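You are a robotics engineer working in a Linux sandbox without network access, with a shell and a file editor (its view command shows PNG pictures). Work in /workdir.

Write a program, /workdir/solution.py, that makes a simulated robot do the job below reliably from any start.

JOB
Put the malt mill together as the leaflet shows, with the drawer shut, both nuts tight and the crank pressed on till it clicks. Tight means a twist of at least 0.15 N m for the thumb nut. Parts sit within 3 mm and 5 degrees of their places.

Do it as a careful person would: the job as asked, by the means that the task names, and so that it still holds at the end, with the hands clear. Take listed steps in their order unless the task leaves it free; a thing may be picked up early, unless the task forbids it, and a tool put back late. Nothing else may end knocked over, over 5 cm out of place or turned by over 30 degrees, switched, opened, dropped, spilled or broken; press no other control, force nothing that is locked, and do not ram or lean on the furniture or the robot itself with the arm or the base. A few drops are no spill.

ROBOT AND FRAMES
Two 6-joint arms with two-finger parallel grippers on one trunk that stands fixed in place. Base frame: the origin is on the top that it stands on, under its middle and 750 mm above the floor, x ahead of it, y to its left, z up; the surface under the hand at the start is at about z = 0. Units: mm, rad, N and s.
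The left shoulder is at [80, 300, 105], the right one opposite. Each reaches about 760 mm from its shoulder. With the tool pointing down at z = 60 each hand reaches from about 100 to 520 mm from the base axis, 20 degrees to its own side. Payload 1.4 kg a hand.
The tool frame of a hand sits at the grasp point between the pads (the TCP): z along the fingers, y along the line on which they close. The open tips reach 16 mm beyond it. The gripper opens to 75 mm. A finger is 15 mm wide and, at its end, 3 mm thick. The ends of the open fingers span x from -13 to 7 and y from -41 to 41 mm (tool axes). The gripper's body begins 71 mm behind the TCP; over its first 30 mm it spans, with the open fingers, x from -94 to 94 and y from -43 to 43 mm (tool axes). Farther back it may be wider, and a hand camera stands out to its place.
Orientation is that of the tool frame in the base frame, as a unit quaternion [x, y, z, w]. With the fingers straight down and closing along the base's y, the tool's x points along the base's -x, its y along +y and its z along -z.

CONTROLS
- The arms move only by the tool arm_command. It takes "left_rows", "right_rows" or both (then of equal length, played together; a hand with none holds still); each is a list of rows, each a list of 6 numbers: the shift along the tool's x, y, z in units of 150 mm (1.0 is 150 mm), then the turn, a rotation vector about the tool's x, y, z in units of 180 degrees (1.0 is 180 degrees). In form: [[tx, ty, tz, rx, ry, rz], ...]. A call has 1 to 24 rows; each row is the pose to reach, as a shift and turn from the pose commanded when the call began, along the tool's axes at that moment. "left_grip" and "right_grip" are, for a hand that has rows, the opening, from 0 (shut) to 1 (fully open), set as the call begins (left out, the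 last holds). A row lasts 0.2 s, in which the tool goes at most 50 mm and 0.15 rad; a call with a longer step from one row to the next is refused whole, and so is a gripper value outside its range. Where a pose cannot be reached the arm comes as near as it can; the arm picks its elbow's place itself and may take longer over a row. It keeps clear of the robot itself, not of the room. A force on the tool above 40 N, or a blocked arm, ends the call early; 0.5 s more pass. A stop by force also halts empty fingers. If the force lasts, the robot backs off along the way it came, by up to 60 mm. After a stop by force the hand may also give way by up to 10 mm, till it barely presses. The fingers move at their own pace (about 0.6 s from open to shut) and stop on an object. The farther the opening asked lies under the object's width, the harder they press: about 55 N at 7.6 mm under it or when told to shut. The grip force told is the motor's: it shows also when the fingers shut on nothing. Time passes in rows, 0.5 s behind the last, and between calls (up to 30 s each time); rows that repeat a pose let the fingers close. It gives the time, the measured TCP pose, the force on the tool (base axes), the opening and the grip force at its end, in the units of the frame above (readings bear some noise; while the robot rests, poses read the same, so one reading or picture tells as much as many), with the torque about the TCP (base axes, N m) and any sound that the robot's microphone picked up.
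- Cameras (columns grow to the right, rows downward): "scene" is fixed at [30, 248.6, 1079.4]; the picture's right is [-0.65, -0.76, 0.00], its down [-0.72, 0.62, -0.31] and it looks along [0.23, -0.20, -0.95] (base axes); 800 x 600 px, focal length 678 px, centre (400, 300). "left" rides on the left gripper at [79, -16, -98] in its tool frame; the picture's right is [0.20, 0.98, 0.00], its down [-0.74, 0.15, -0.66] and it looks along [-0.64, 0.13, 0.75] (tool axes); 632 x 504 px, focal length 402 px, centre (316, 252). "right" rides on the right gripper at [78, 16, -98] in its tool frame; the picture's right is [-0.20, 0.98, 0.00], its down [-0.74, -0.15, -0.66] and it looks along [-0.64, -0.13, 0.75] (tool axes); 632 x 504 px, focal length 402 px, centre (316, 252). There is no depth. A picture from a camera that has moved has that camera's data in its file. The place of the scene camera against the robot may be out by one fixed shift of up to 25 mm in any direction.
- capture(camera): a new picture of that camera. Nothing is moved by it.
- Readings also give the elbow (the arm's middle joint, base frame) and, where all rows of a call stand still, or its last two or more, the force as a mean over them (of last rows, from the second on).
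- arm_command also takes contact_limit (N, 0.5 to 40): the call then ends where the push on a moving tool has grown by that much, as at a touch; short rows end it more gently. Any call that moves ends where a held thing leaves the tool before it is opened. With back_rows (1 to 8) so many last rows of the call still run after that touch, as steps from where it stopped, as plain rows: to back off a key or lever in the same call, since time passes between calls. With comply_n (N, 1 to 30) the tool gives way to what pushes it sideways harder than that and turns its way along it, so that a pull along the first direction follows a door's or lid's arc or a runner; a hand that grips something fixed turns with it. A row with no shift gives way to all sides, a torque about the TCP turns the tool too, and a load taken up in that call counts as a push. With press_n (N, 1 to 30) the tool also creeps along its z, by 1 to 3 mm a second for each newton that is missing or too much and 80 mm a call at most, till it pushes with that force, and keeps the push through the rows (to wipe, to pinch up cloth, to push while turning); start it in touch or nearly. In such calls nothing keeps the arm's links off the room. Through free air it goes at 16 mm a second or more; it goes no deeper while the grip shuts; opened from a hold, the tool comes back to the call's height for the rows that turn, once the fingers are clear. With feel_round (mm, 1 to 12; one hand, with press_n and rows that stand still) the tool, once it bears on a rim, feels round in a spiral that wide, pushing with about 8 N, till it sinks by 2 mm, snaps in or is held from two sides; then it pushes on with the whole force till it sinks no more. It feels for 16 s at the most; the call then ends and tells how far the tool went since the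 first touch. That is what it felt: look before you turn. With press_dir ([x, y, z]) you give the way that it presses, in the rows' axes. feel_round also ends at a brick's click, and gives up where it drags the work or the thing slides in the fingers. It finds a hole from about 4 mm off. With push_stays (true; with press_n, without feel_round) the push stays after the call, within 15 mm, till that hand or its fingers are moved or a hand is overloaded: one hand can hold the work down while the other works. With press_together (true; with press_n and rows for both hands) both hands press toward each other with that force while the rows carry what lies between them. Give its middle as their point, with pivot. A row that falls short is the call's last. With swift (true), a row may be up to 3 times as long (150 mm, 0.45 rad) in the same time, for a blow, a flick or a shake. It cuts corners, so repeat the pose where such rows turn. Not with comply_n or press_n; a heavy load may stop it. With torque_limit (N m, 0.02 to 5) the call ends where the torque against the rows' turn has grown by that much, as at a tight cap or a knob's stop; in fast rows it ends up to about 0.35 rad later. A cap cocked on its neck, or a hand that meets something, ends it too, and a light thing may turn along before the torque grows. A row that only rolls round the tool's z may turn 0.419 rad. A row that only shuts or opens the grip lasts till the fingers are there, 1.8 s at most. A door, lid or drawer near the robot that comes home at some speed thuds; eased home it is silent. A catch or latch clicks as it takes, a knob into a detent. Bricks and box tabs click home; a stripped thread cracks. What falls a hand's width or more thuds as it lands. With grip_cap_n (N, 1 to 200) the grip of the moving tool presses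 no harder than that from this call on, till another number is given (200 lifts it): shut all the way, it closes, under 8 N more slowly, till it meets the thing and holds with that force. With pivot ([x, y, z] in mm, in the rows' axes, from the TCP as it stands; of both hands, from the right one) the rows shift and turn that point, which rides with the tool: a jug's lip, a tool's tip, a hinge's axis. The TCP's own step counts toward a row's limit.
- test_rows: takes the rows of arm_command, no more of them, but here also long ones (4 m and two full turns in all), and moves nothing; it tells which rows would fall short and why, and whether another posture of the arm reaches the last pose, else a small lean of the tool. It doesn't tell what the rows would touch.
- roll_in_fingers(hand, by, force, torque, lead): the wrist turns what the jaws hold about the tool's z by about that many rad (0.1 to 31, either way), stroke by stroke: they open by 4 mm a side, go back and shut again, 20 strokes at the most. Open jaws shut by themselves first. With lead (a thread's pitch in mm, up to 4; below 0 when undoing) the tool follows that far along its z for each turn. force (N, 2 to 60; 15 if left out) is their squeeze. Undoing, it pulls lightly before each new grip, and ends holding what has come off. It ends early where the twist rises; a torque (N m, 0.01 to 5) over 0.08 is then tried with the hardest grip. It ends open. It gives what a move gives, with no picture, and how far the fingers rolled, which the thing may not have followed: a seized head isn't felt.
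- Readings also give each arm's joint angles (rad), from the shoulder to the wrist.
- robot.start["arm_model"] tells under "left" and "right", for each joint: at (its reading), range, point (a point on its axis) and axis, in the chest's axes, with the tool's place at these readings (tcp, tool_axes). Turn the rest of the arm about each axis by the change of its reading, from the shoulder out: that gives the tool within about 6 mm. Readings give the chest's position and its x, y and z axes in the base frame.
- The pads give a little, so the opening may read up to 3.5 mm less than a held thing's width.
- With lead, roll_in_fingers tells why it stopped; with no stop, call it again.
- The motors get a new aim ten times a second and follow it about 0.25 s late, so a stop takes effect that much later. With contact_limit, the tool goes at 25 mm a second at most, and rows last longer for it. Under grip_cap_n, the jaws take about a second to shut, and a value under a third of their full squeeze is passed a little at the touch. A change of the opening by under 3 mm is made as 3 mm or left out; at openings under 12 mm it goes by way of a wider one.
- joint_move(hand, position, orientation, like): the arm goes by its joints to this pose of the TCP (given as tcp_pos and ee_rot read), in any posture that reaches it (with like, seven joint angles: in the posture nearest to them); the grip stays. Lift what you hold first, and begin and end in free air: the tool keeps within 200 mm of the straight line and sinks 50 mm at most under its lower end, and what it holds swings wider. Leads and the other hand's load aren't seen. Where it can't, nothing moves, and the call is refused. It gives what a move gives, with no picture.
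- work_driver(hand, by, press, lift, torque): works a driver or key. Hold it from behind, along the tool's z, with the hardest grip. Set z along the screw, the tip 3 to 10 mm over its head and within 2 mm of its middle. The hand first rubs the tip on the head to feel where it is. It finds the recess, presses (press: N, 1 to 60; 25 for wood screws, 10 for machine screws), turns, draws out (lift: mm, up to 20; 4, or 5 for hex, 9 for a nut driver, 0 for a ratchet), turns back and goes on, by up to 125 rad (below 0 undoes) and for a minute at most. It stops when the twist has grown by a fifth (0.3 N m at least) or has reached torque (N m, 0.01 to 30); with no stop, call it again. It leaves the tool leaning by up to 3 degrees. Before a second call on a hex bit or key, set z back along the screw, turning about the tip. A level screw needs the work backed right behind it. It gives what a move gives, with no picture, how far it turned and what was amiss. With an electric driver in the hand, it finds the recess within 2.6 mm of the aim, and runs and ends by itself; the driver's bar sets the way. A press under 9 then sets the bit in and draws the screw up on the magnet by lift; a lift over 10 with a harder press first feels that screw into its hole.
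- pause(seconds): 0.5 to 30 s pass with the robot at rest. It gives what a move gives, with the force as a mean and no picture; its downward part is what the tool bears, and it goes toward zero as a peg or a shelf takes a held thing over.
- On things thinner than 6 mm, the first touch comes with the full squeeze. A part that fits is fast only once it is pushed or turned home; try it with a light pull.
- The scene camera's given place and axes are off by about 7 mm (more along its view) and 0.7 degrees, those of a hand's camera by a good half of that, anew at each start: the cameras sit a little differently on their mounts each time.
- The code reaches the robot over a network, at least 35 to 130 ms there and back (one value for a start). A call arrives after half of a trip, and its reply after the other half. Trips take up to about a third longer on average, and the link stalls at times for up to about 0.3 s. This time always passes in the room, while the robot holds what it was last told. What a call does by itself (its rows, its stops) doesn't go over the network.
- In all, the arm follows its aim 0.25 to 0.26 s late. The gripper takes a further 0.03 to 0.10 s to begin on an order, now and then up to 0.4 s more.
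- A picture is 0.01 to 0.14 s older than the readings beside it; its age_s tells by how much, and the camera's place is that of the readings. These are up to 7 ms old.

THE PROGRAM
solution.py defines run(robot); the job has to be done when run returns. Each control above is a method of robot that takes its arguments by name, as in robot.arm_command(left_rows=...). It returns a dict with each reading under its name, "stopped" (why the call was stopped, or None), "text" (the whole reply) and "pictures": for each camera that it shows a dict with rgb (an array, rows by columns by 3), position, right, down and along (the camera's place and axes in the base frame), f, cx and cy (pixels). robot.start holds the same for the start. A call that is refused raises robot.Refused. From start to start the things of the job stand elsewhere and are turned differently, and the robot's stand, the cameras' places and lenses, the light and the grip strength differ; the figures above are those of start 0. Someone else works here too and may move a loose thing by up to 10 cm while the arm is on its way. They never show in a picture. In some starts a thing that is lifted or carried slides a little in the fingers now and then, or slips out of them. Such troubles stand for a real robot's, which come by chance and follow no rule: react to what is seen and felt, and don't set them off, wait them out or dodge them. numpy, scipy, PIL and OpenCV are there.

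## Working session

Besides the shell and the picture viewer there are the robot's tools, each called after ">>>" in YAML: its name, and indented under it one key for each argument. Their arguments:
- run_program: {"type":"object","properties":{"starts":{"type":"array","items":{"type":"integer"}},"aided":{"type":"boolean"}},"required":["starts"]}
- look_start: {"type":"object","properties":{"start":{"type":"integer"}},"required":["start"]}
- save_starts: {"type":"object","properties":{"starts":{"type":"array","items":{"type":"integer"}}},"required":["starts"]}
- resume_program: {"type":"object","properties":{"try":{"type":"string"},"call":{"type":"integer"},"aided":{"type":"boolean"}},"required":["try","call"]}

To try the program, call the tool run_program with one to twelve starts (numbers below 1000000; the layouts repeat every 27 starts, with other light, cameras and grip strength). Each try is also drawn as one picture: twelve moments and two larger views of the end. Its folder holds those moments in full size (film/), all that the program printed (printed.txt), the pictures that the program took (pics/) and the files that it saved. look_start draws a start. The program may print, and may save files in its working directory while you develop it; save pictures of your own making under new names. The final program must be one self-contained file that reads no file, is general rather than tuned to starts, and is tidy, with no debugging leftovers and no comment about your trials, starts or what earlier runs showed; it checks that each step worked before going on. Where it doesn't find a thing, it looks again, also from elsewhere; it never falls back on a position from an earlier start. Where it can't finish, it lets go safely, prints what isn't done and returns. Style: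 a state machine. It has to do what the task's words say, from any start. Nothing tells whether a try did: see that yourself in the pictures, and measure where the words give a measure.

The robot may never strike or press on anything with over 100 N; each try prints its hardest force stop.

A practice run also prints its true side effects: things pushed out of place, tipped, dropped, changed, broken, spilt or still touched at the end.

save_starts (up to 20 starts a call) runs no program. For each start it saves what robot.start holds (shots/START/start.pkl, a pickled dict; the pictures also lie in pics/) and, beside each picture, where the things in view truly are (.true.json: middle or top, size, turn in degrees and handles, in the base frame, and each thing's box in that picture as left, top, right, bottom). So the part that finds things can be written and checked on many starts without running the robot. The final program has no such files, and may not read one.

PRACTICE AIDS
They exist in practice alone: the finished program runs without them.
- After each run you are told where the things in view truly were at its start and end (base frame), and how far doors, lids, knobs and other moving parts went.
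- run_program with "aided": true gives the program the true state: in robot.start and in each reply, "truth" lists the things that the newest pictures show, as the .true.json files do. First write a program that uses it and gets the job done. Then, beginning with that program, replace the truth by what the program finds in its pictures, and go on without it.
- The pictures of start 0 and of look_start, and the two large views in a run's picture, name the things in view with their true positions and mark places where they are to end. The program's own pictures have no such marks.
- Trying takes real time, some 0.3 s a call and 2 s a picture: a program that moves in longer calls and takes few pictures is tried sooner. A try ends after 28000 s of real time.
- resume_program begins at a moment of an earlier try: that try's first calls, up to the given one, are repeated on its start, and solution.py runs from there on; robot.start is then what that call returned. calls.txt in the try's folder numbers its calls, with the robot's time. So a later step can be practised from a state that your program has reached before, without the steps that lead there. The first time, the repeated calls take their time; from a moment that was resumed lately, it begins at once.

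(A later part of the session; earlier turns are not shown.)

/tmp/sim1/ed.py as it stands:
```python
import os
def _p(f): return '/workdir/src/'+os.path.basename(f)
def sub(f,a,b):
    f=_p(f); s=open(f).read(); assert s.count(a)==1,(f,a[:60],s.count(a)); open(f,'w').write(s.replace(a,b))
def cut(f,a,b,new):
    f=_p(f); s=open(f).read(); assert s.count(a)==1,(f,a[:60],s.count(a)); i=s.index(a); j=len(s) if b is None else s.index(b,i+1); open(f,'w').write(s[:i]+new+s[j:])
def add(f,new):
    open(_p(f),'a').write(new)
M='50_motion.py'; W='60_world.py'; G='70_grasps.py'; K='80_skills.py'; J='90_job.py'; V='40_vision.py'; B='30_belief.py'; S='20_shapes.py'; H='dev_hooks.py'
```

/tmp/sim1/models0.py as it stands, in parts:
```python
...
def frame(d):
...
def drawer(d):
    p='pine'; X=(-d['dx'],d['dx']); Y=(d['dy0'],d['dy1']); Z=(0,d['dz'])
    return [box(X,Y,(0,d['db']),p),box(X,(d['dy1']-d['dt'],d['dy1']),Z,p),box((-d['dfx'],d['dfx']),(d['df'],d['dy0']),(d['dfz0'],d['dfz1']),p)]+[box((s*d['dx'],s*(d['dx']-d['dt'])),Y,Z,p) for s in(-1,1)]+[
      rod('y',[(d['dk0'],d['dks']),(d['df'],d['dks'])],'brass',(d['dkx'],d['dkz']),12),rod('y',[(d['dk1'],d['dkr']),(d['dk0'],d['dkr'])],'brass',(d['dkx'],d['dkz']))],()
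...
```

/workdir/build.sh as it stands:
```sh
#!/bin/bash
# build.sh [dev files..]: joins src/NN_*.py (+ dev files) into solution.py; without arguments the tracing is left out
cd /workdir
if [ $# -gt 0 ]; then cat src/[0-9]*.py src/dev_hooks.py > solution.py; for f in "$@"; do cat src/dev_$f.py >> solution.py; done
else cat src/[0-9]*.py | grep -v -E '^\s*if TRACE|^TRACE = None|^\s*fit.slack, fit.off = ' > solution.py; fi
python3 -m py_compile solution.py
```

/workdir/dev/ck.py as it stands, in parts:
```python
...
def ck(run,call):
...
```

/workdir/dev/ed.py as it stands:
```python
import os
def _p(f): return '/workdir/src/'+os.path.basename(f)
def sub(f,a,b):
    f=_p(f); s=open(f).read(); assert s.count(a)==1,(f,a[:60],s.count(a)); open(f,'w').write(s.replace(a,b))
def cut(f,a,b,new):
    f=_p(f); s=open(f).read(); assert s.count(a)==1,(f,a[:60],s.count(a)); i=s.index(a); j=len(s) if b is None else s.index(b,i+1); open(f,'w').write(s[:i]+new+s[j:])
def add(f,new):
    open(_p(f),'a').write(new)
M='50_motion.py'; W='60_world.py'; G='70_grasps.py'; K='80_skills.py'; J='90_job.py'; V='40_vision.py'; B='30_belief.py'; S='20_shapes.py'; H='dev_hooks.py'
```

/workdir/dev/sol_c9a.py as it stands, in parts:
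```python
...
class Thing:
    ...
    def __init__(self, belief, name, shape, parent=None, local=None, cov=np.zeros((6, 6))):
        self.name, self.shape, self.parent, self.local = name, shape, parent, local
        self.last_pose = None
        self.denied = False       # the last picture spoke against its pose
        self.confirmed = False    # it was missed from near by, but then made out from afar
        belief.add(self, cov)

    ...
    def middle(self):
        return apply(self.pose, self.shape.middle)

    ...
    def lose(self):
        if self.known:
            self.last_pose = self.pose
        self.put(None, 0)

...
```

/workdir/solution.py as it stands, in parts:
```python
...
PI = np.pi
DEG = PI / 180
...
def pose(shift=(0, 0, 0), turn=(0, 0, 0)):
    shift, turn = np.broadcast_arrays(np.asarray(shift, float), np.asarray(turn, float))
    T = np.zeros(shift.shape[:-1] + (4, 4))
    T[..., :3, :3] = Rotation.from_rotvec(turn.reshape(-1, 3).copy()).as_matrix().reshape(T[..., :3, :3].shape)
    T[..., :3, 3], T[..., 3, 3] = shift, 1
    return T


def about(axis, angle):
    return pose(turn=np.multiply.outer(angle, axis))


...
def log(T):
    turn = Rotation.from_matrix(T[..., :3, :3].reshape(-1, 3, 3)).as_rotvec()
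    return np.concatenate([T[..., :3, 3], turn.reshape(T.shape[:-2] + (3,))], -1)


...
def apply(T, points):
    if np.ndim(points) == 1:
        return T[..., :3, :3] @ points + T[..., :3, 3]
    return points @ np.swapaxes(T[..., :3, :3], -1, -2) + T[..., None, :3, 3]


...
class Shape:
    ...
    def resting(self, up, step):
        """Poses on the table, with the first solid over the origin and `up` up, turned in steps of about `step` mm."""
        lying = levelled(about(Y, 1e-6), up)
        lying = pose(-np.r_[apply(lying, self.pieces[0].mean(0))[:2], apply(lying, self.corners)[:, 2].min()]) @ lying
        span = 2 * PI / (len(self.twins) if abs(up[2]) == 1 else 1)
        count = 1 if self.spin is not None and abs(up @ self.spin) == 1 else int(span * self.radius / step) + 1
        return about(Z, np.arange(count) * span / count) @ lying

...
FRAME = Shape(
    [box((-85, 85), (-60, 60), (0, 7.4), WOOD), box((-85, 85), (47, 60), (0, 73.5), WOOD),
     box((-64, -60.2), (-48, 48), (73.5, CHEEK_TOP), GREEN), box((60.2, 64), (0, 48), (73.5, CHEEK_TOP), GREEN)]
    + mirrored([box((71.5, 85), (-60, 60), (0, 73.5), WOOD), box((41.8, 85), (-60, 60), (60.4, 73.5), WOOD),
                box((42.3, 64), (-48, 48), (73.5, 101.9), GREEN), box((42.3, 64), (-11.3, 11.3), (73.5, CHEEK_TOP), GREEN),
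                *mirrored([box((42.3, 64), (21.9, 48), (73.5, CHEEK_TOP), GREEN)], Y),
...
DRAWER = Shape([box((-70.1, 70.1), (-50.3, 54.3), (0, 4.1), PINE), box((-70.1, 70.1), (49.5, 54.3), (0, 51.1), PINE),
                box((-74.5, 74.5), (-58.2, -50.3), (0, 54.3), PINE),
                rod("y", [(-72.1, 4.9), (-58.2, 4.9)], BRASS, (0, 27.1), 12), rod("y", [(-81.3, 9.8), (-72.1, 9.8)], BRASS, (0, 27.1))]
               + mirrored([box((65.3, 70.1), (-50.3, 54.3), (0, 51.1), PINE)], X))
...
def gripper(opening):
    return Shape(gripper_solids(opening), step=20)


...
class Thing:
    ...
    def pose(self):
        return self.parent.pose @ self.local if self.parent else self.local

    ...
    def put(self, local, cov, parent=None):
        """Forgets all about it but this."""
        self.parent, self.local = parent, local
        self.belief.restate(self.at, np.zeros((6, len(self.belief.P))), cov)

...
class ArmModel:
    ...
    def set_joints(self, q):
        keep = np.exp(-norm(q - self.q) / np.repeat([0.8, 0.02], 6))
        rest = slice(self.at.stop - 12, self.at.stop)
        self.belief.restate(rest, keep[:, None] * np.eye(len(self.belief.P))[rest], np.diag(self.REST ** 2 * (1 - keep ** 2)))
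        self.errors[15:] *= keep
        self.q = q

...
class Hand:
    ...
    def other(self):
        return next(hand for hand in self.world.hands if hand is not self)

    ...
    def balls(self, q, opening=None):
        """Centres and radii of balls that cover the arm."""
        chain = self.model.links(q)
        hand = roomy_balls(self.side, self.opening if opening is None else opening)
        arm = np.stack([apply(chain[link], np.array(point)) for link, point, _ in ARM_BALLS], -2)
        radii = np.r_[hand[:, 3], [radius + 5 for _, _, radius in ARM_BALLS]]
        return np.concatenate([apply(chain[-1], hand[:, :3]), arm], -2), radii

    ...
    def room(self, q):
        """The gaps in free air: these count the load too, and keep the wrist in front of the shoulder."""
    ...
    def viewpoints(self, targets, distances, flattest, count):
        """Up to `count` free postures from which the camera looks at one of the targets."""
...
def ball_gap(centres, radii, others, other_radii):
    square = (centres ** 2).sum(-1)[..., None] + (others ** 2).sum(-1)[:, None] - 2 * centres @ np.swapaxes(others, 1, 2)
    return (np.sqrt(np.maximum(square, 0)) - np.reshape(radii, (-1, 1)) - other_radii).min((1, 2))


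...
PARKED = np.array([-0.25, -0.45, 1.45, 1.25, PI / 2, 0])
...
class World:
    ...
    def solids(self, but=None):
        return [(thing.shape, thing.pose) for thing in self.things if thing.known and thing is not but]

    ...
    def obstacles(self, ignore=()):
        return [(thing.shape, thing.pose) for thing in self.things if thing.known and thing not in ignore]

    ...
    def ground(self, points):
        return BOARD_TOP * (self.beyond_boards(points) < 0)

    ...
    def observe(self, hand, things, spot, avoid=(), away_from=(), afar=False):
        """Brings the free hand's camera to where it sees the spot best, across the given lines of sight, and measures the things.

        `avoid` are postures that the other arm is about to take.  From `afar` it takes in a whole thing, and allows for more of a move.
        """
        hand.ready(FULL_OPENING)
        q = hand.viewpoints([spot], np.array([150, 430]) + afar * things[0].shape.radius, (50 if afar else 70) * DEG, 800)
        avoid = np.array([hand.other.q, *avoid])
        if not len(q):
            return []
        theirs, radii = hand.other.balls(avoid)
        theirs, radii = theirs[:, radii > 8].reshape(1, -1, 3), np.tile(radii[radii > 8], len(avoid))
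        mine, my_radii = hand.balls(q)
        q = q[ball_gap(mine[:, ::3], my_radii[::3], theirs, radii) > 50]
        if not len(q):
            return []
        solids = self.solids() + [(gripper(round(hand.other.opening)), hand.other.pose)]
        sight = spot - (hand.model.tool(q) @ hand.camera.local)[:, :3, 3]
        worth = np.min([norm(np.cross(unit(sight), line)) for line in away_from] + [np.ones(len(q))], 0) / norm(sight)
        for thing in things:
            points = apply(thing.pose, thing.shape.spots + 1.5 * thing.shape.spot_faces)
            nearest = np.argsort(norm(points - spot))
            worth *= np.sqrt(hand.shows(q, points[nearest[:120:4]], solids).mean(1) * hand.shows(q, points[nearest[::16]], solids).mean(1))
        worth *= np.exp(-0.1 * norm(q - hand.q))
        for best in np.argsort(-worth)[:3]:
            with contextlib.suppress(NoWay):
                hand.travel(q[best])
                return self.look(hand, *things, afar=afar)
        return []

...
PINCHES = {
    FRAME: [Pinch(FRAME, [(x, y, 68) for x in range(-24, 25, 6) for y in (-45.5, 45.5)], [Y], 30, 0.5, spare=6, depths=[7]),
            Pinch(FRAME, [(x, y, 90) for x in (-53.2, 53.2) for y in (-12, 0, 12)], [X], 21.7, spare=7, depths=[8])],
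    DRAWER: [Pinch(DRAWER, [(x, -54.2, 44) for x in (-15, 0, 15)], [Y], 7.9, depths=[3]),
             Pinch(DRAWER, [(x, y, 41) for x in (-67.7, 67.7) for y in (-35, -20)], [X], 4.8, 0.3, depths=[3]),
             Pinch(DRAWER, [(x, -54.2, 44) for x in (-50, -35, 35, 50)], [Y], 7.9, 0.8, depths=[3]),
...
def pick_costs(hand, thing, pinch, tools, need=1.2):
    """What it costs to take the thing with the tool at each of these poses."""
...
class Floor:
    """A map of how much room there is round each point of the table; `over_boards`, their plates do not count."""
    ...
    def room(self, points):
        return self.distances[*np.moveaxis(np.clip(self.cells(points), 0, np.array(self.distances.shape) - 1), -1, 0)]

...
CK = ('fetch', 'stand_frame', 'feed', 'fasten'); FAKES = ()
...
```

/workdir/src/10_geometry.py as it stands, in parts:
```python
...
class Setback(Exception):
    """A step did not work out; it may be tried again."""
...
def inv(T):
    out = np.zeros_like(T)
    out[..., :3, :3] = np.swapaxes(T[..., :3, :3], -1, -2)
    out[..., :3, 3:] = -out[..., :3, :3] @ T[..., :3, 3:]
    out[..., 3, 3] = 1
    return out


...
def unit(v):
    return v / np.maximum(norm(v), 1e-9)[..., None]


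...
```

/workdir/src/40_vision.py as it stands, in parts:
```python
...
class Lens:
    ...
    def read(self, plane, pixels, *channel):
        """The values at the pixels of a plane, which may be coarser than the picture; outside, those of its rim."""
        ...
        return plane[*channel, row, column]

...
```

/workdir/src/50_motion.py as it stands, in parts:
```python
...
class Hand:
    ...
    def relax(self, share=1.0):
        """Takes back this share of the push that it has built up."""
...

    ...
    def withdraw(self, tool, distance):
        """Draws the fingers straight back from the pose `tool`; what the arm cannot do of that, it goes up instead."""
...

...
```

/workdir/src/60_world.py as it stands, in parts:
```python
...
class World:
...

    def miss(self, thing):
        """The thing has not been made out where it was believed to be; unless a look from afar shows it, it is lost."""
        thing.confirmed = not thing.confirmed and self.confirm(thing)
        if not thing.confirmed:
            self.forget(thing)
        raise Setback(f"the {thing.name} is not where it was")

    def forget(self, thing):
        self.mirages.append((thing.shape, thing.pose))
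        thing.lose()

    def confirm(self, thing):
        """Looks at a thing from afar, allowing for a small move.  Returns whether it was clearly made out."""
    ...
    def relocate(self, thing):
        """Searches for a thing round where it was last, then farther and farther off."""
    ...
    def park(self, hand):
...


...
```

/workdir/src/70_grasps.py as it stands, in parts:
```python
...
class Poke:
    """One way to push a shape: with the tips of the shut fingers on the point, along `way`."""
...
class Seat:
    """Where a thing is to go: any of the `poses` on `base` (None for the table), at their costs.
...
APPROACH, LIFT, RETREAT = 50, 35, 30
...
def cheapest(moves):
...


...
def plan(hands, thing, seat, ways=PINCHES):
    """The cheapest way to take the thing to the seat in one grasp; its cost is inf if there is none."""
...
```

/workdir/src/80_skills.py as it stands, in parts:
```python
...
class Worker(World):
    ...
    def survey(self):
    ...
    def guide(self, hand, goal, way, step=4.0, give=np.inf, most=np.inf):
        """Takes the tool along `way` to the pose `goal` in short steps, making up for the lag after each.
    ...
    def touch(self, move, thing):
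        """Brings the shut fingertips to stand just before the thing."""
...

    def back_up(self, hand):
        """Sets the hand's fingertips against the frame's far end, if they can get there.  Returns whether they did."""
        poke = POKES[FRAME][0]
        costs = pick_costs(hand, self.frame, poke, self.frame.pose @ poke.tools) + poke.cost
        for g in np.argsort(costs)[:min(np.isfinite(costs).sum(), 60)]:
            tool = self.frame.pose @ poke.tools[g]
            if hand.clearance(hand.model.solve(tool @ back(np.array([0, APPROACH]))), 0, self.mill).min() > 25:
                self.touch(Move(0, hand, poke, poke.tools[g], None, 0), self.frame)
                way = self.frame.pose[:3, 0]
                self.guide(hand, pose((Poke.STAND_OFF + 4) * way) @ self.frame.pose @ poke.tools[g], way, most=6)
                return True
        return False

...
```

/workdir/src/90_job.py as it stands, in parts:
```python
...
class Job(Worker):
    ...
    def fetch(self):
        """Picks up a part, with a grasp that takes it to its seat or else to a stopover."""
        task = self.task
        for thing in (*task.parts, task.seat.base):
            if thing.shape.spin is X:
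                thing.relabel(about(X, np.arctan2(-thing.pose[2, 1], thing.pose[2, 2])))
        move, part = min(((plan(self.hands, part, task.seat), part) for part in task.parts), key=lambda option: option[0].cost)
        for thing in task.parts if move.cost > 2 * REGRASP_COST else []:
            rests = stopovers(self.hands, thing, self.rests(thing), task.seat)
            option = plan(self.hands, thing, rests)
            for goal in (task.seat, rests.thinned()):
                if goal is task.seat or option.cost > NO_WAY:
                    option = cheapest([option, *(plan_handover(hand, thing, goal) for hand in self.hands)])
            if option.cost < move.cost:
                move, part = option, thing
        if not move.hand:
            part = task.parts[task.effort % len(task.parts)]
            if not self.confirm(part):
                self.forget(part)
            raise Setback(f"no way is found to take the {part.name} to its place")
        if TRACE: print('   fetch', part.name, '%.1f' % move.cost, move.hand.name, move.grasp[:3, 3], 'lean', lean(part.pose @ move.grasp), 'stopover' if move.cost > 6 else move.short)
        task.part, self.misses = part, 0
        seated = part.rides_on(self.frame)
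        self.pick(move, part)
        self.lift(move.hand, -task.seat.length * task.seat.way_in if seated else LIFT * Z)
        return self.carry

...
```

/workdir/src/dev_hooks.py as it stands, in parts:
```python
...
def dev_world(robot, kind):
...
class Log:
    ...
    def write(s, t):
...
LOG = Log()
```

```bash
cd /workdir/dev; export OMP_NUM_THREADS=1 OPENBLAS_NUM_THREADS=1; cat > e121.py <<'EOF'
from ed import *
cut(W,"        q = hand.viewpoints([spot], np.array([150, 430])","        solids = self.solids() + [(gripper(round(hand.other.opening)), hand.other.pose)]","""        theirs, radii = hand.other.balls(np.array([hand.other.q, *avoid]))
        theirs, radii = theirs[:, radii > 8].reshape(1, -1, 3), np.tile(radii[radii > 8], len(theirs))
        q = np.zeros((0, 6))
        for _ in range(6):
            more = hand.viewpoints([spot], np.array([150, 430]) + afar * things[0].shape.radius, (50 if afar else 70) * DEG, 800)
            if len(more):
                mine, my_radii = hand.balls(more)
                q = np.vstack([q, more[ball_gap(mine[:, ::3], my_radii[::3], theirs, radii) > 50]])
            if len(q) > 30:
                break
        if not len(q):
            return []
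""")
EOF
python3 e121.py; cd ..; ./build.sh 0; cd dev
cat > t_drop.py <<'EOF'
# parts dropped beside the frame: can they be picked at all?
from cs import *
from solution import *
import sys,time
rng=np.random.default_rng(int(sys.argv[1])); out={}
for run in sys.argv[2:]:
    calls=[int(l.split('call ')[1].split()[0]) for l in open('/workdir/runs/%s/log.txt'%run) if l.startswith('== CK fetch a thumb')]
    w=ck(run,calls[0]); w.robot=R0(None)
    for h in w.hands: h.q=PARKED; h.model.set_joints(h.q)
    for t in (w.nuts[0],w.caps[0],w.crank,w.rollers[1]):
        old,par=t.local,t.parent; sh=t.shape; fl=Floor(w.obstacles([t]),over_boards=True); ff=Floor([(FRAME,w.frame.pose),(DRAWER,w.drawer.pose)]); n=0
        while n<30:
            up=sh.ups[rng.integers(len(sh.ups))]
            p=np.r_[w.frame.pose[:2,3]+rng.uniform(-220,220,2),0]
            T=about(Z,rng.uniform(0,2*PI))@sh.resting(up,np.inf)[0]; T=pose(p-apply(T,sh.middle)*(1,1,0))@T
            c=apply(T,sh.skin); g=w.ground(c); d=ff.room(c).min()
            if g.min()!=g.max() or fl.room(c).min()<2 or d>90: continue
            n+=1; t.put(pose(g[0]*Z)@T,0)
            ok=any(np.isfinite(pick_costs(h,t,pi,t.pose@pi.tools)).any() for h in w.hands for pi in PINCHES[sh])
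            out.setdefault((t.name[:3],int(d//30)),[]).append(ok)
        t.put(old,0,par)
for k in sorted(out): print(k,sum(out[k]),'/',len(out[k]))
EOF
timeout 550 python3 t_drop.py 0 059_start127 059_start128 > d0.txt 2>&1 & timeout 550 python3 t_drop.py 1 059_start130 059_start121 > d1.txt 2>&1; wait; paste d0.txt d1.txt | cut -c1-200
```

```text
('cap', 0) 21 / 33	('cap', 0) 23 / 34
('cap', 1) 15 / 16	('cap', 1) 13 / 16
('cap', 2) 10 / 11	('cap', 2) 9 / 10
('cra', 0) 32 / 44	('cra', 0) 17 / 28
('cra', 1) 10 / 12	('cra', 1) 21 / 24
('cra', 2) 3 / 4	('cra', 2) 7 / 8
('nut', 0) 5 / 17	('nut', 0) 5 / 16
('nut', 1) 26 / 29	('nut', 1) 20 / 23
('nut', 2) 13 / 14	('nut', 2) 20 / 21
('sho', 0) 23 / 28	('sho', 0) 25 / 32
('sho', 1) 22 / 22	('sho', 1) 19 / 20
('sho', 2) 10 / 10	('sho', 2) 8 / 8
```

```bash
cd /workdir/dev; export OMP_NUM_THREADS=1 OPENBLAS_NUM_THREADS=1; grep -n "SIGHTS" ../src/*.py | head -3 | cut -c1-200; cat > e122.py <<'EOF'
from ed import *
sub(K,"""    def back_up(self, hand):
""","""    def best_shove(self, thing):
        \"\"\"The Move with which the fingertips push a thing to the most open spot near by.\"\"\"
        shape, moves = thing.shape, []
        floor = Floor(self.obstacles([thing]), over_boards=self.ground(thing.middle[None])[0] > 0)
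        distances, heart = np.arange(0, 101, 10), shape.pieces[0].mean(0)
        for way in apply(about(Z, np.arange(16) * PI / 8), X):
            room = floor.room(apply(thing.pose, shape.skin) + np.outer(distances, way)[:, None]).min(1)
            worth = (np.minimum(room, 70) - 0.15 * distances)[:np.cumprod(room >= min(room[0] - 2, 4)).sum()]
            if len(worth) > 4:
                k, own_way = 4 + worth[4:].argmax(), way @ thing.pose[:3, :3]
                poke = Poke(shape, heart + own_way * ((shape.corners - heart) @ own_way).min(), own_way)
                seat = Seat(None, pose(distances[k] * way) @ thing.pose, -distances[k] * way, costs=(70 - worth[k]) / 15)
                moves.append(plan(self.hands, thing, seat, {shape: [poke]}))
        return cheapest(moves)

    def shove(self, thing):
        \"\"\"Pushes a thing that no hand can take out into the open.\"\"\"
        move = self.best_shove(thing)
        if not move.hand:
            raise Setback(f"no hand can get at the {thing.name}")
        hand, shift = move.hand, (move.home - thing.pose)[:3, 3]
        self.park(hand.other)
        self.touch(move, thing)
        self.guide(hand, pose(shift + Poke.STAND_OFF * unit(shift)) @ thing.pose @ move.grasp, unit(shift), 8, most=12)
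        hand.relax()
        hand.withdraw(hand.pose, APPROACH)
        thing.local = move.home
        thing.lose()

    def back_up(self, hand):
""")
sub(J,"""            part = task.parts[task.effort % len(task.parts)]
            if not self.confirm(part):
                self.forget(part)
            raise Setback(f"no way is found to take the {part.name} to its place")
""","""            part = task.parts[0]
            task.parts = task.parts[::-1]
            if not part.confirmed:
                self.miss(part, "cannot be taken where it lies")
            part.confirmed = False
            self.shove(part)
            return self.choose
""")
sub(W,"""    def miss(self, thing):
        \"\"\"The thing has not been made out where it was believed to be; unless a look from afar shows it, it is lost.\"\"\"
        thing.confirmed = not thing.confirmed and self.confirm(thing)
        if not thing.confirmed:
            self.forget(thing)
        raise Setback(f"the {thing.name} is not where it was")

    def forget(self, thing):
        self.mirages.append((thing.shape, thing.pose))
        thing.lose()
""","""    def miss(self, thing, trouble="is not where it was"):
        \"\"\"The thing may not be where it is believed to be; unless a look from afar shows it there, it is lost.\"\"\"
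        thing.confirmed = not thing.confirmed and self.confirm(thing)
        if not thing.confirmed:
            self.mirages.append((thing.shape, thing.pose))
            thing.lose()
        raise Setback(f"the {thing.name} {trouble}")
""")
sub(B,"self.confirmed = False    # it was missed from near by, but then made out from afar","self.confirmed = False    # its pose was in doubt, but then made out from afar")
EOF
python3 e122.py; cd ..; ./build.sh 0; grep -n "forget" src/*.py; cd dev
python3 - <<'EOF'
s=open('t_drop.py').read()
s=s.replace("            out.setdefault((t.name[:3],int(d//30)),[]).append(ok)","""            if not ok:
                t0=time.time(); m=w.best_shove(t); then=None
                if m.hand:
                    t.put(m.home,0); then=any(np.isfinite(pick_costs(h,t,pi,t.pose@pi.tools)).any() for h in w.hands for pi in PINCHES[sh])
                print(t.name,apply(T,sh.middle).round(),apply(inv(w.frame.pose)@T,sh.middle).round(),up,'d %.0f'%d,'cost %.1f'%m.cost,then,'%.0fs'%(time.time()-t0),flush=True)
                out.setdefault((t.name[:3],then),[]).append(1)""").replace("sorted(out)","sorted(out,key=str)").replace("n<30","n<20")
open('t_shove.py','w').write(s)
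EOF
timeout 550 python3 t_shove.py 0 059_start127 059_start128 > d0.txt 2>&1 & timeout 550 python3 t_shove.py 1 059_start130 059_start121 > d1.txt 2>&1; wait; cat d0.txt d1.txt | cut -c1-130
```

```text
../src/20_shapes.py:6:SIGHTS = apply(about(Z, np.arange(300) * PI * (3 - 5 ** 0.5)) @ about(Y, np.arccos(np.linspace(-0.997, 0.997, 300))), Z)
../src/20_shapes.py:129:        """For each of the SIGHTS, a few of the edge samples and face spots that are seen from there."""
../src/20_shapes.py:131:        for sight in SIGHTS:
nut 1 [ 126. -209.   10.] [  -5. -226.    9.] [0.8 0.  0.6] d 14 cost inf None 2s
nut 1 [ 33. -79.  10.] [-144. -149.    9.] [0.8 0.  0.6] d 20 cost 5.8 False 2s
nut 1 [139.  69.   8.] [-113.   30.    7.] [-0. -0. -1.] d 16 cost inf None 3s
nut 1 [58. 94. 10.] [-196.   18.   10.] [1. 0. 0.] d 44 cost 4.6 True 4s
nut 1 [369. -16.  10.] [132.  53.  10.] [1. 0. 0.] d 34 cost 3.8 True 4s
cap 1 [ 14. 107.  16.] [-241.   11.   16.] [-0. -0. -1.] d 8 cost 5.5 True 3s
cap 1 [181. 174.  16.] [-119.  143.   16.] [0. 0. 1.] d 46 cost 6.0 False 3s
cap 1 [92.  5. 16.] [-126.  -48.   16.] [-0. -0. -1.] d 16 cost inf None 1s
cap 1 [ 46. -53.  16.] [-144. -120.   16.] [0. 0. 1.] d 4 cost inf None 2s
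crank [ 96. 186.  34.] [-201.  118.   33.] [1.  0.  0.2] d 2 cost 6.0 True 5s
crank [107. 115.  11.] [-161.   59.   11.] [0. 1. 0.] d 26 cost 5.2 False 2s
crank [373.  60.  11.] [103. 123.  11.] [0. 1. 0.] d 20 cost 3.3 True 5s
crank [ 121. -160.   11.] [ -30. -184.   10.] [0. 1. 0.] d 14 cost 6.4 True 2s
short roller [  72. -103.   16.] [ -99. -154.   15.] [0. 0. 1.] d 31 cost 6.7 True 3s
short roller [ 124. -224.   16.] [   0. -241.   15.] [0. 0. 1.] d 2 cost 8.0 False 5s
short roller [104.  27.  16.] [-126.  -23.   15.] [0. 0. 1.] d 2 cost 7.6 False 6s
nut 1 [108. -53.   8.] [-100.  -88.    7.] [0. 0. 1.] d 20 cost 6.1 False 4s
nut 1 [ 95. -27.  10.] [-123.  -69.   10.] [1. 0. 0.] d 30 cost inf None 2s
nut 1 [178. -86.   8.] [-23. -90.   7.] [0. 0. 1.] d 2 cost 8.2 False 6s
nut 1 [ 202. -122.   10.] [  14. -113.   10.] [1. 0. 0.] d 10 cost 7.7 True 1s
nut 1 [257.  77.  10.] [-17.  92.  10.] [1. 0. 0.] d 20 cost 8.3 False 3s
nut 1 [329.  79.  10.] [ 49. 122.   9.] [0.8 0.  0.6] d 50 cost 3.6 True 4s
cap 1 [69. 49. 16.] [-177.  -10.   16.] [-0. -0. -1.] d 9 cost inf None 2s
cap 1 [152.  99.  11.] [-121.   70.   11.] [1. 0. 0.] d 13 cost 8.1 True 1s
crank [375. -81.  11.] [155.  -6.  11.] [-0. -1. -0.] d 22 cost 5.7 True 6s
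crank [119.   7.  11.] [-114.  -28.   10.] [-0. -1. -0.] d 7 cost inf None 1s
crank [99. 73. 11.] [-159.   25.   10.] [-0. -1. -0.] d 20 cost 7.2 False 2s
short roller [ 67. -68.  16.] [-132. -117.   15.] [0. 0. 1.] d 6 cost inf None 2s
('cap', False) 1 / 1
('cap', None) 3 / 3
('cap', True) 2 / 2
('cra', False) 2 / 2
('cra', None) 1 / 1
('cra', True) 4 / 4
('nut', False) 4 / 4
('nut', None) 3 / 3
('nut', True) 4 / 4
('sho', False) 2 / 2
('sho', None) 1 / 1
('sho', True) 1 / 1
nut 1 [ 81. -42.  10.] [-100. -134.   10.] [1. 0. 0.] d 23 cost 6.4 True 3s
nut 1 [ 9. 75. 10.] [-199.  -38.    9.] [0.8 0.  0.6] d 10 cost inf None 2s
nut 1 [ 99. 181.  10.] [-138.   87.   10.] [0.8 0.  0.6] d 6 cost inf None 2s
nut 1 [156. -18.  10.] [-33. -92.  10.] [0.8 0.  0.6] d 11 cost inf None 2s
nut 1 [310. 130.  10.] [79. 90. 10.] [0.8 0.  0.6] d 17 cost 5.5 True 3s
nut 1 [ 98. -44.  10.] [ -83. -132.   10.] [1. 0. 0.] d 39 cost 5.9 False 4s
nut 1 [327. 150.  10.] [ 91. 113.  10.] [0.8 0.  0.6] d 40 cost 3.1 True 4s
nut 1 [ 81. -32.   8.] [-103. -125.    7.] [0. 0. 1.] d 21 cost 7.2 False 4s
cap 1 [117. 172.  11.] [-119.   82.   11.] [1. 0. 0.] d 8 cost 5.7 True 2s
cap 1 [ 11. -80.  16.] [-158. -188.   16.] [0. 0. 1.] d 6 cost 7.2 False 3s
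cap 1 [ 32. 106.  16.] [-184.   -2.   16.] [-0. -0. -1.] d 38 cost 7.0 False 4s
cap 1 [415. 174.  16.] [170. 159.  16.] [0. 0. 1.] d 85 cost 4.2 True 3s
cap 1 [ 32. 121.  16.] [-188.   12.   16.] [-0. -0. -1.] d 38 cost 6.6 True 4s
cap 1 [286. 148.  11.] [ 52. 101.  11.] [1. 0. 0.] d 13 cost 5.7 True 4s
cap 1 [109. -33.  16.] [ -76. -118.   16.] [0. 0. 1.] d 13 cost inf None 2s
crank [ 69. 119.  34.] [-151.   19.   33.] [1.  0.  0.2] d 28 cost 6.6 True 2s
crank [358.  -0.  11.] [158. -24.  11.] [0. 1. 0.] d 30 cost 3.7 True 2s
crank [ 88. -84.  11.] [ -82. -173.   11.] [-0. -1. -0.] d 24 cost 6.4 True 3s
crank [ 64. -21.  11.] [-122. -117.   11.] [0. 1. 0.] d 10 cost inf None 1s
crank [129. -45.  11.] [ -53. -125.   11.] [0. 1. 0.] d 6 cost inf None 1s
crank [289. 159.  34.] [ 51. 113.  33.] [1.  0.  0.2] d 13 cost 5.8 False 4s
crank [  22. -118.   11.] [-139. -222.   11.] [0. 1. 0.] d 31 cost 4.3 True 4s
crank [   8. -112.   11.] [-154. -220.   11.] [-0. -1. -0.] d 10 cost 4.1 True 2s
crank [368.  33.  11.] [159.  10.  11.] [-0. -1. -0.] d 24 cost 4.7 True 4s
short roller [118. 159.  16.] [-114.   71.   15.] [0. 0. 1.] d 16 cost 6.7 True 2s
short roller [187. 164.  16.] [-48.  92.  15.] [0. 0. 1.] d 8 cost inf None 4s
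short roller [135. 252.  16.] [-121.  165.   15.] [0. 0. 1.] d 6 cost 8.1 False 3s
short roller [161. 220.  16.] [-87. 140.  15.] [0. 0. 1.] d 29 cost 7.9 False 2s
short roller [ 86. -17.  16.] [-102. -108.   15.] [0. 0. 1.] d 13 cost 6.5 False 2s
nut 1 [100. -33.   8.] [-99. -76.   7.] [-0. -0. -1.] d 11 cost inf None 2s
nut 1 [ 79. 166.   8.] [-178.  108.    7.] [-0. -0. -1.] d 20 cost inf None 2s
cap 1 [330.  45.  16.] [97. 68. 16.] [-0. -0. -1.] d 4 cost 6.5 True 4s
cap 1 [ 42. -55.  16.] [-148. -114.   16.] [-0. -0. -1.] d 4 cost inf None 2s
cap 1 [88. 53. 11.] [-137.    3.   11.] [1. 0. 0.] d 8 cost inf None 1s
cap 1 [337. -24.  11.] [124.   4.  11.] [1. 0. 0.] d 22 cost 5.9 True 6s
crank [  62. -111.   11.] [-112. -162.   10.] [-0. -1. -0.] d 28 cost 6.5 False 2s
crank [108. -95.  11.] [ -73. -133.   10.] [0. 1. 0.] d 8 cost 6.6 False 3s
crank [ 34. -49.  11.] [-157. -110.   10.] [0. 1. 0.] d 8 cost inf None 1s
crank [ 89. -70.  11.] [ -99. -114.   10.] [-0. -1. -0.] d 3 cost inf None 2s
crank [ 77. 168.  11.] [-182.  109.   10.] [-0. -1. -0.] d 8 cost 7.3 False 2s
short roller [ 73. -58.  16.] [-118. -108.   15.] [0. 0. 1.] d 6 cost inf None 1s
short roller [ 57. -62.  16.] [-132. -116.   15.] [0. 0. 1.] d 6 cost 6.8 False 2s
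('cap', False) 2 / 2
('cap', None) 3 / 3
('cap', True) 6 / 6
('cra', False) 4 / 4
('cra', None) 4 / 4
('cra', True) 6 / 6
('nut', False) 2 / 2
('nut', None) 5 / 5
('nut', True) 3 / 3
('sho', False) 4 / 4
('sho', None) 2 / 2
('sho', True) 1 / 1
```

```bash
cd /workdir; cat src/dev_e.py; cat > src/dev_e.py <<'EOF'
def run(robot):
    w, resumed = dev_world(robot, Job); sys.stdout = LOG
    w.survey()
    for t in (w.nuts[0], w.nuts[1], w.caps[0], w.crank):
        try:
            m = w.best_shove(t); print('shove', t.name, t.middle, t.pose[2, :3], '->', m.hand and apply(m.home, t.shape.middle), m.cost, w.robot.calls)
            w.shove(t); print(w.robot.calls, [(u['centre'], u['tilt']) for u in w.robot.now if t.name[:3] in u['name']])
            w.relocate(t); print('now', t.middle, t.pose[2, :3])
        except Setback as e: print('setback', e)
    for h in w.hands: w.park(h)
EOF
./build.sh e
```

```text
def run(robot):
    w, resumed = dev_world(robot, Job); dev_renew(w)
    sys.stdout = LOG
    try: w.enter_drawer(w.move, w.task.seat); print('the entry worked')
    except Setback as e: print('the entry failed', e)
    h = w.move.hand
    for eye in (h, h.other): print('the look', [t.name for t in w.look(eye, w.frame, w.drawer)])
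```

>>> run_program:
  starts: [22,20]
  aided: true

```text
start 22: the program ran to its end; ended at 437 s after 210 calls; force stops 0; side effects: none; picture: runs/060_start22/film.png
truly, at the start (base frame, mm): malt mill frame middle [383.0, 87.0, 77.0], turned -42.0 degrees; short roller middle [257.0, -177.0, 30.0], turned -90.0 degrees; drive roller middle [279.0, -242.0, 30.0], turned -90.0 degrees; bearing cap middle [422.0, -75.0, 25.0], turned 45.0 degrees; bearing cap middle [432.0, -165.0, 28.0], turned -90.0 degrees; mill hopper middle [438.0, 289.0, 80.0], turned 18.0 degrees; hopper lid middle [454.0, 503.0, 36.0], turned 25.0 degrees; grist drawer middle [254.0, 418.0, 36.0], turned -101.0 degrees; thumb nut middle [238.0, -43.0, 10.0], turned 176.0 degrees; thumb nut middle [339.0, -111.0, 16.0], turned -62.0 degrees; mill crank middle [433.0, -254.0, 19.0], turned 0.0 degrees; hopper board middle [344.0, 389.0, 9.0], turned -90.0 degrees; roller board middle [342.0, -184.0, 20.0], turned -90.0 degrees; malt mill leaflet middle [658.0, 116.0, 133.0], turned -90.0 degrees
truly, at the end (base frame, mm): malt mill frame middle [383.0, 87.0, 77.0], turned -42.0 degrees; short roller middle [257.0, -177.0, 30.0], turned -90.0 degrees; drive roller middle [280.0, -242.0, 30.0], turned -90.0 degrees; bearing cap middle [439.0, -57.0, 18.0], turned -90.0 degrees; bearing cap middle [432.0, -165.0, 28.0], turned -90.0 degrees; mill hopper middle [438.0, 289.0, 80.0], turned 18.0 degrees; hopper lid middle [454.0, 503.0, 36.0], turned 25.0 degrees; grist drawer middle [254.0, 418.0, 36.0], turned -101.0 degrees; thumb nut middle [161.0, -33.0, 10.0], turned 11.0 degrees; thumb nut middle [300.0, -71.0, 16.0], turned -28.0 degrees; mill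 crank middle [498.0, -278.0, 15.0], turned -10.0 degrees; hopper board middle [344.0, 389.0, 9.0], turned -90.0 degrees; roller board middle [342.0, -185.0, 20.0], turned -90.0 degrees

start 20: the program ran to its end; ended at 332 s after 168 calls; force stops 0; side effects: none; picture: runs/060_start20/film.png
truly, at the start (base frame, mm): malt mill frame middle [297.0, -18.0, 77.0], turned -130.0 degrees; short roller middle [214.0, -268.0, 30.0], turned -91.0 degrees; drive roller middle [236.0, -333.0, 30.0], turned -91.0 degrees; bearing cap middle [431.0, -167.0, 20.0], turned -1.0 degrees; bearing cap middle [389.0, -258.0, 28.0], turned -91.0 degrees; mill hopper middle [382.0, 223.0, 80.0], turned -86.0 degrees; hopper lid middle [365.0, 400.0, 36.0], turned 88.0 degrees; grist drawer middle [214.0, 194.0, 36.0], turned 15.0 degrees; thumb nut middle [176.0, -141.0, 10.0], turned 4.0 degrees; thumb nut middle [304.0, -179.0, 16.0], turned 53.0 degrees; mill crank middle [389.0, -347.0, 19.0], turned -1.0 degrees; hopper board middle [297.0, 292.0, 9.0], turned -86.0 degrees; roller board middle [299.0, -277.0, 20.0], turned -91.0 degrees; malt mill leaflet middle [588.0, 45.0, 133.0], turned -90.0 degrees
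truly, at the end (base frame, mm): malt mill frame middle [297.0, -18.0, 77.0], turned -130.0 degrees; short roller middle [214.0, -268.0, 30.0], turned -91.0 degrees; drive roller middle [236.0, -333.0, 30.0], turned -91.0 degrees; bearing cap middle [431.0, -166.0, 20.0], turned 0.0 degrees; bearing cap middle [390.0, -257.0, 28.0], turned -99.0 degrees; mill hopper middle [382.0, 223.0, 80.0], turned -86.0 degrees; hopper lid middle [365.0, 400.0, 36.0], turned 88.0 degrees; grist drawer middle [214.0, 194.0, 36.0], turned 15.0 degrees; thumb nut middle [121.0, -159.0, 10.0], turned -121.0 degrees; thumb nut middle [298.0, -146.0, 10.0], turned 0.0 degrees; mill crank middle [406.0, -370.0, 19.0], turned 25.0 degrees; hopper board middle [297.0, 292.0, 9.0], turned -86.0 degrees; roller board middle [299.0, -277.0, 20.0], turned -91.0 degrees
```

```bash
cd /workdir; for s in 22 20; do sed -n '/^shove/,$p' runs/060_start$s/log.txt | grep -v "see " | cut -c1-190; done
```

```text
shove nut 1 [ 334.3 -114.4   16. ] [-0. -0.  1.] -> [307.5 -49.7  16. ] 4.231454666890788 56
      left -1.1 off [-0.6 -0.3  0.2] 0.3 lag [0.4 0.4 0.2] F [-2. -1. -1.]
75 [([238.0, -43.0, 10.0], 90), ([300.0, -71.0, 16.0], 0)]
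   find nut 1 [0.65, 0.65, 0.65] [295. -76.  16.] [ 0. -0.  1.] 228
now [294.7 -74.5  16.3] [ 0. -0.  1.]
shove nut 2 [234.  -48.8   9. ] [ 1. -0. -0.] -> [141.6 -10.5   9. ] 3.990438454693101 96
      left 0.2 off [-0.3 -0.7  0.1] 0.2 lag [ 1.9 -0.3  0.2] F [ 1.  2. -1.]
118 [([161.0, -33.0, 10.0], 90), ([300.0, -71.0, 16.0], 0)]
   find nut 2 [0.46, 0.46, 0.45] [156. -38.  10.] [1.  0.2 0. ] 262
now [156.  -36.2  10.6] [1.  0.2 0. ]
shove cap 1 [417.7 -79.5  23.8] [-0.1 -0.1  1. ] -> [477.7 -79.5  23.8] 5.171677733983815 136
      left -0.6 off [0.  0.9 0.3] 0.3 lag [ 0.1 -1.  -0.3] F [-2. -2. -0.]
155 [([439.0, -57.0, 18.0], 96), ([432.0, -165.0, 28.0], 0)]
   find cap 1 [0.62, 0.61, 0.61] [435. -61.  17.] [ 1.   0.1 -0.1] 1012
now [434.2 -63.5  17.6] [ 1.   0.1 -0.1]
shove crank [ 425.7 -260.3   20.1] [0. 1. 0.] -> [ 499.6 -291.    20.1] 2.8518505638092395 179
      left -0.1 off [-0.3 -0.6  0.1] 0.1 lag [1.8 1.6 0. ] F [-4. -0. -0.]
199 [([498.0, -278.0, 15.0], 90)]
   find crank [0.57, 0.57, 0.57] [ 490. -286.   16.] [0.  1.  0.1] 364
now [ 490.1 -286.    15.9] [0.  1.  0.1]
shove nut 1 [ 299.5 -178.2   15. ] [0. 0. 1.] -> [ 334.9 -142.8   15. ] 4.390915889644675 56
      left 0.3 off [-0.1  0.1 -0.3] 0.1 lag [ 1.4  1.6 -0. ] F [-0.  0. -0.]
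74 [([176.0, -141.0, 10.0], 90), ([298.0, -146.0, 10.0], 90)]
   find nut 1 [0.35, 0.34, 0.34] [ 292. -147.    9.] [1. 0. 0.] 129
now [ 291.7 -146.7    9.4] [1. 0. 0.]
shove nut 2 [ 170.1 -141.7    8.7] [ 1. -0. -0.] -> [  90.1 -141.7    8.7] 5.156599414573668 83
      left -0.6 off [ 0.  -0.4 -0.2] 0.2 lag [ 0.9 -1.  -0. ] F [2. 1. 0.]
105 [([121.0, -159.0, 10.0], 90), ([298.0, -146.0, 10.0], 90)]
   find nut 2 [0.36, 0.32, 0.32] [ 110. -155.    9.] [ 1.  0. -0.] 155
now [ 110.3 -155.3    8.8] [ 1.  0. -0.]
shove cap 1 [ 383.8 -255.1   27.1] [-0. -0.  1.] -> [ 483.8 -255.1   27.1] 5.30127894937731 113
129 [([431.0, -166.0, 20.0], 14), ([390.0, -257.0, 28.0], 0)]
   find cap 1 [0.69, 0.69, 0.69] [ 383. -256.   29.] [-0.  0.  1.] 360
now [ 383.2 -256.2   28.9] [-0.  0.  1.]
shove crank [ 383.7 -346.1   18.5] [0. 1. 0.] -> [ 426.1 -388.5   18.5] 2.8813182553914456 139
      left 0.0 off [0.4 0.4 0.3] 0.4 lag [ 0.1 -0.7 -0.1] F [-3. -0. -0.]
157 [([406.0, -370.0, 19.0], 90)]
   find crank [0.61, 0.6, 0.6] [ 400. -369.   20.] [0. 1. 0.] 414
now [ 400.6 -369.4   20.1] [0. 1. 0.]
```

```bash
cd /workdir/dev; cat > e123.py <<'EOF'
from ed import *
sub(K,"""            room = floor.room(apply(thing.pose, shape.skin) + np.outer(distances, way)[:, None]).min(1)
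            worth = (np.minimum(room, 70) - 0.15 * distances)[:np.cumprod(room >= min(room[0] - 2, 4)).sum()]
""","""            points = apply(thing.pose, shape.skin) + np.outer(distances, way)[:, None]
            room, by_robot = floor.room(points).min(1), np.maximum(170 - points[..., 0].mean(1), 0)
            worth = (np.minimum(room, 70) - 0.15 * distances - 0.5 * by_robot)[:np.cumprod(room >= min(room[0] - 2, 4)).sum()]
""")
EOF
python3 e123.py; cd ..; ./build.sh 0; (for i in $(seq 1 900); do echo "$(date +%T) $(free -m | awk '/Mem/{print $3}') $(ps -eo rss --sort=-rss | sed -n 2,13p | awk '{printf "%d ", $1/1024}')"; sleep 5; done > /workdir/mem.txt 2>&1 &) ; echo started
```

```text
started
```

>>> run_program:
  starts: [137,146,150,154,142]

```text
start 137: the program ran to its end; ended at 1643 s after 981 calls; force stops 0; side effects: none; picture: runs/061_start137/film.png
truly, at the start (base frame, mm): malt mill frame middle [298.0, -11.0, 77.0], turned -150.0 degrees; short roller middle [265.0, -267.0, 30.0], turned -90.0 degrees; drive roller middle [288.0, -332.0, 30.0], turned -90.0 degrees; bearing cap middle [432.0, -146.0, 18.0], turned -90.0 degrees; bearing cap middle [440.0, -255.0, 28.0], turned -90.0 degrees; mill hopper middle [435.0, 196.0, 80.0], turned 108.0 degrees; hopper lid middle [440.0, 433.0, 34.0], turned -173.0 degrees; grist drawer middle [273.0, 261.0, 36.0], turned -86.0 degrees; thumb nut middle [223.0, -213.0, 16.0], turned -22.0 degrees; thumb nut middle [329.0, -192.0, 16.0], turned 4.0 degrees; mill crank middle [442.0, -344.0, 19.0], turned 0.0 degrees; hopper board middle [354.0, 297.0, 9.0], turned -86.0 degrees; roller board middle [350.0, -275.0, 20.0], turned -90.0 degrees; malt mill leaflet middle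 [651.0, 25.0, 133.0], turned -90.0 degrees
truly, at the end (base frame, mm): malt mill frame middle [233.0, -4.0, 77.0], turned -20.0 degrees; bearing cap middle [283.0, -22.0, 130.0], turned 160.0 degrees; bearing cap middle [184.0, 15.0, 130.0], turned -20.0 degrees; mill hopper middle [233.0, -4.0, 160.0], turned 160.0 degrees; hopper lid middle [233.0, -4.0, 243.0], turned 70.0 degrees; grist drawer middle [225.0, -26.0, 38.0], turned -20.0 degrees; thumb nut middle [184.0, 15.0, 154.0], turned 81.0 degrees; mill crank middle [350.0, -64.0, 71.0], turned -113.0 degrees; roller board middle [350.0, -275.0, 20.0], turned -90.0 degrees; hopper board middle [354.0, 297.0, 9.0], turned -86.0 degrees
the drawer: the drawer does not go in
the short roller: the short roller has to be taken another way
a thumb nut: the nut 2 cannot be taken where it lies
The mill is put together.

start 146: the program ran to its end; ended at 1436 s after 857 calls; force stops 0; side effects: none; picture: runs/061_start146/film.png
truly, at the start (base frame, mm): malt mill frame middle [377.0, 107.0, 77.0], turned -61.0 degrees; short roller middle [266.0, -169.0, 30.0], turned -95.0 degrees; drive roller middle [283.0, -236.0, 30.0], turned -95.0 degrees; bearing cap middle [492.0, -77.0, 20.0], turned 167.0 degrees; bearing cap middle [441.0, -172.0, 28.0], turned -95.0 degrees; mill hopper middle [423.0, 315.0, 80.0], turned -87.0 degrees; hopper lid middle [435.0, 493.0, 36.0], turned -96.0 degrees; grist drawer middle [251.0, 409.0, 36.0], turned 109.0 degrees; thumb nut middle [242.0, -82.0, 16.0], turned -105.0 degrees; thumb nut middle [354.0, -66.0, 16.0], turned 157.0 degrees; mill crank middle [435.0, -260.0, 19.0], turned -5.0 degrees; hopper board middle [340.0, 385.0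, 9.0], turned -87.0 degrees; roller board middle [350.0, -184.0, 20.0], turned -95.0 degrees; malt mill leaflet middle [650.0, 156.0, 133.0], turned -92.0 degrees
truly, at the end (base frame, mm): malt mill frame middle [228.0, 46.0, 77.0], turned -16.0 degrees; bearing cap middle [177.0, 61.0, 130.0], turned -16.0 degrees; mill hopper middle [228.0, 45.0, 160.0], turned 164.0 degrees; hopper lid middle [229.0, 46.0, 243.0], turned 164.0 degrees; grist drawer middle [221.0, 24.0, 38.0], turned -16.0 degrees; thumb nut middle [177.0, 60.0, 154.0], turned -141.0 degrees; mill crank middle [349.0, -6.0, 71.0], turned 75.0 degrees; hopper board middle [340.0, 385.0, 9.0], turned -87.0 degrees; roller board middle [350.0, -184.0, 20.0], turned -95.0 degrees
The mill is put together.

start 150: the program ran to its end; ended at 1562 s after 921 calls; force stops 0; side effects: none; picture: runs/061_start150/film.png
truly, at the start (base frame, mm): malt mill frame middle [319.0, 104.0, 77.0], turned -29.0 degrees; short roller middle [265.0, -167.0, 30.0], turned -90.0 degrees; drive roller middle [288.0, -232.0, 30.0], turned -90.0 degrees; bearing cap middle [430.0, -22.0, 11.0], turned 60.0 degrees; bearing cap middle [396.0, -120.0, 25.0], turned -72.0 degrees; mill hopper middle [405.0, 304.0, 80.0], turned -90.0 degrees; hopper lid middle [426.0, 535.0, 29.0], turned -95.0 degrees; grist drawer middle [242.0, 349.0, 36.0], turned -90.0 degrees; thumb nut middle [234.0, -46.0, 9.0], turned -10.0 degrees; thumb nut middle [277.0, -69.0, 16.0], turned -177.0 degrees; mill crank middle [442.0, -244.0, 19.0], turned 0.0 degrees; hopper board middle [325.0, 379.0, 9.0], turned -90.0 degrees; roller board middle [350.0, -175.0, 20.0], turned -90.0 degrees; malt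 mill leaflet middle [645.0, 149.0, 133.0], turned -87.0 degrees
truly, at the end (base frame, mm): malt mill frame middle [212.0, 61.0, 77.0], turned -10.0 degrees; bearing cap middle [160.0, 71.0, 130.0], turned -10.0 degrees; hopper lid middle [212.0, 60.0, 243.0], turned 170.0 degrees; grist drawer middle [207.0, 39.0, 38.0], turned -10.0 degrees; mill crank middle [337.0, 22.0, 71.0], turned -101.0 degrees; hopper board middle [325.0, 379.0, 9.0], turned -90.0 degrees; roller board middle [350.0, -175.0, 20.0], turned -90.0 degrees
the lid: the lid is not where it was
The mill is put together.

start 154: the program ran to its end; ended at 1603 s after 905 calls; force stops 0; side effects: none; picture: runs/061_start154/film.png
truly, at the start (base frame, mm): malt mill frame middle [361.0, -4.0, 77.0], turned -93.0 degrees; short roller middle [265.0, -267.0, 30.0], turned -90.0 degrees; drive roller middle [288.0, -332.0, 30.0], turned -90.0 degrees; bearing cap middle [424.0, -236.0, 28.0], turned 179.0 degrees; bearing cap middle [243.0, -392.0, 19.0], turned -90.0 degrees; mill hopper middle [447.0, 223.0, 80.0], turned -89.0 degrees; hopper lid middle [482.0, 457.0, 29.0], turned -83.0 degrees; grist drawer middle [289.0, 289.0, 36.0], turned 179.0 degrees; thumb nut middle [231.0, -139.0, 10.0], turned 5.0 degrees; thumb nut middle [308.0, -220.0, 16.0], turned 179.0 degrees; mill crank middle [442.0, -344.0, 19.0], turned 0.0 degrees; roller board middle [350.0, -275.0, 20.0], turned -90.0 degrees; hopper board middle [365.0, 297.0, 9.0], turned -89.0 degrees; malt mill leaflet middle [648.0, -13.0, 133.0], turned -89.0 degrees
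truly, at the end (base frame, mm): malt mill frame middle [228.0, -2.0, 77.0], turned -23.0 degrees; bearing cap middle [178.0, 19.0, 130.0], turned 156.0 degrees; hopper lid middle [226.0, -3.0, 243.0], turned 157.0 degrees; grist drawer middle [218.0, -23.0, 38.0], turned -23.0 degrees; thumb nut middle [179.0, 19.0, 154.0], turned -32.0 degrees; mill crank middle [341.0, -69.0, 71.0], turned 70.0 degrees; hopper board middle [365.0, 297.0, 9.0], turned -89.0 degrees; roller board middle [350.0, -275.0, 20.0], turned -90.0 degrees
the crank: the crank is not where it was
The mill is put together.

start 142: the program ran to its end; ended at 1571 s after 929 calls; force stops 0; side effects: none; picture: runs/061_start142/film.png
truly, at the start (base frame, mm): malt mill frame middle [290.0, -48.0, 77.0], turned -154.0 degrees; short roller middle [206.0, -319.0, 30.0], turned -90.0 degrees; drive roller middle [229.0, -384.0, 30.0], turned -90.0 degrees; bearing cap middle [352.0, -283.0, 24.0], turned 169.0 degrees; bearing cap middle [387.0, -197.0, 16.0], turned 96.0 degrees; mill hopper middle [357.0, 123.0, 80.0], turned -1.0 degrees; hopper lid middle [440.0, 363.0, 29.0], turned -33.0 degrees; grist drawer middle [202.0, 198.0, 36.0], turned -93.0 degrees; thumb nut middle [164.0, -436.0, 16.0], turned 93.0 degrees; thumb nut middle [266.0, -275.0, 16.0], turned 96.0 degrees; mill crank middle [382.0, -395.0, 19.0], turned 0.0 degrees; roller board middle [291.0, -326.0, 20.0], turned -90.0 degrees; hopper board middle [286.0, 223.0, 9.0], turned -93.0 degrees; malt mill leaflet middle [574.0, -37.0, 133.0], turned -92.0 degrees
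truly, at the end (base frame, mm): malt mill frame middle [276.0, -63.0, 77.0], turned -37.0 degrees; drive roller middle [284.0, -90.0, 108.0], turned 53.0 degrees; mill hopper middle [276.0, -63.0, 160.0], turned -37.0 degrees; hopper lid middle [277.0, -64.0, 243.0], turned -127.0 degrees; grist drawer middle [262.0, -82.0, 38.0], turned -37.0 degrees; mill crank middle [371.0, -154.0, 71.0], turned 55.0 degrees; roller board middle [291.0, -326.0, 20.0], turned -90.0 degrees; hopper board middle [286.0, 223.0, 9.0], turned -93.0 degrees
the drawer: the drawer is not where it was
the drawer: the frame is not where it was
The mill is put together.
```

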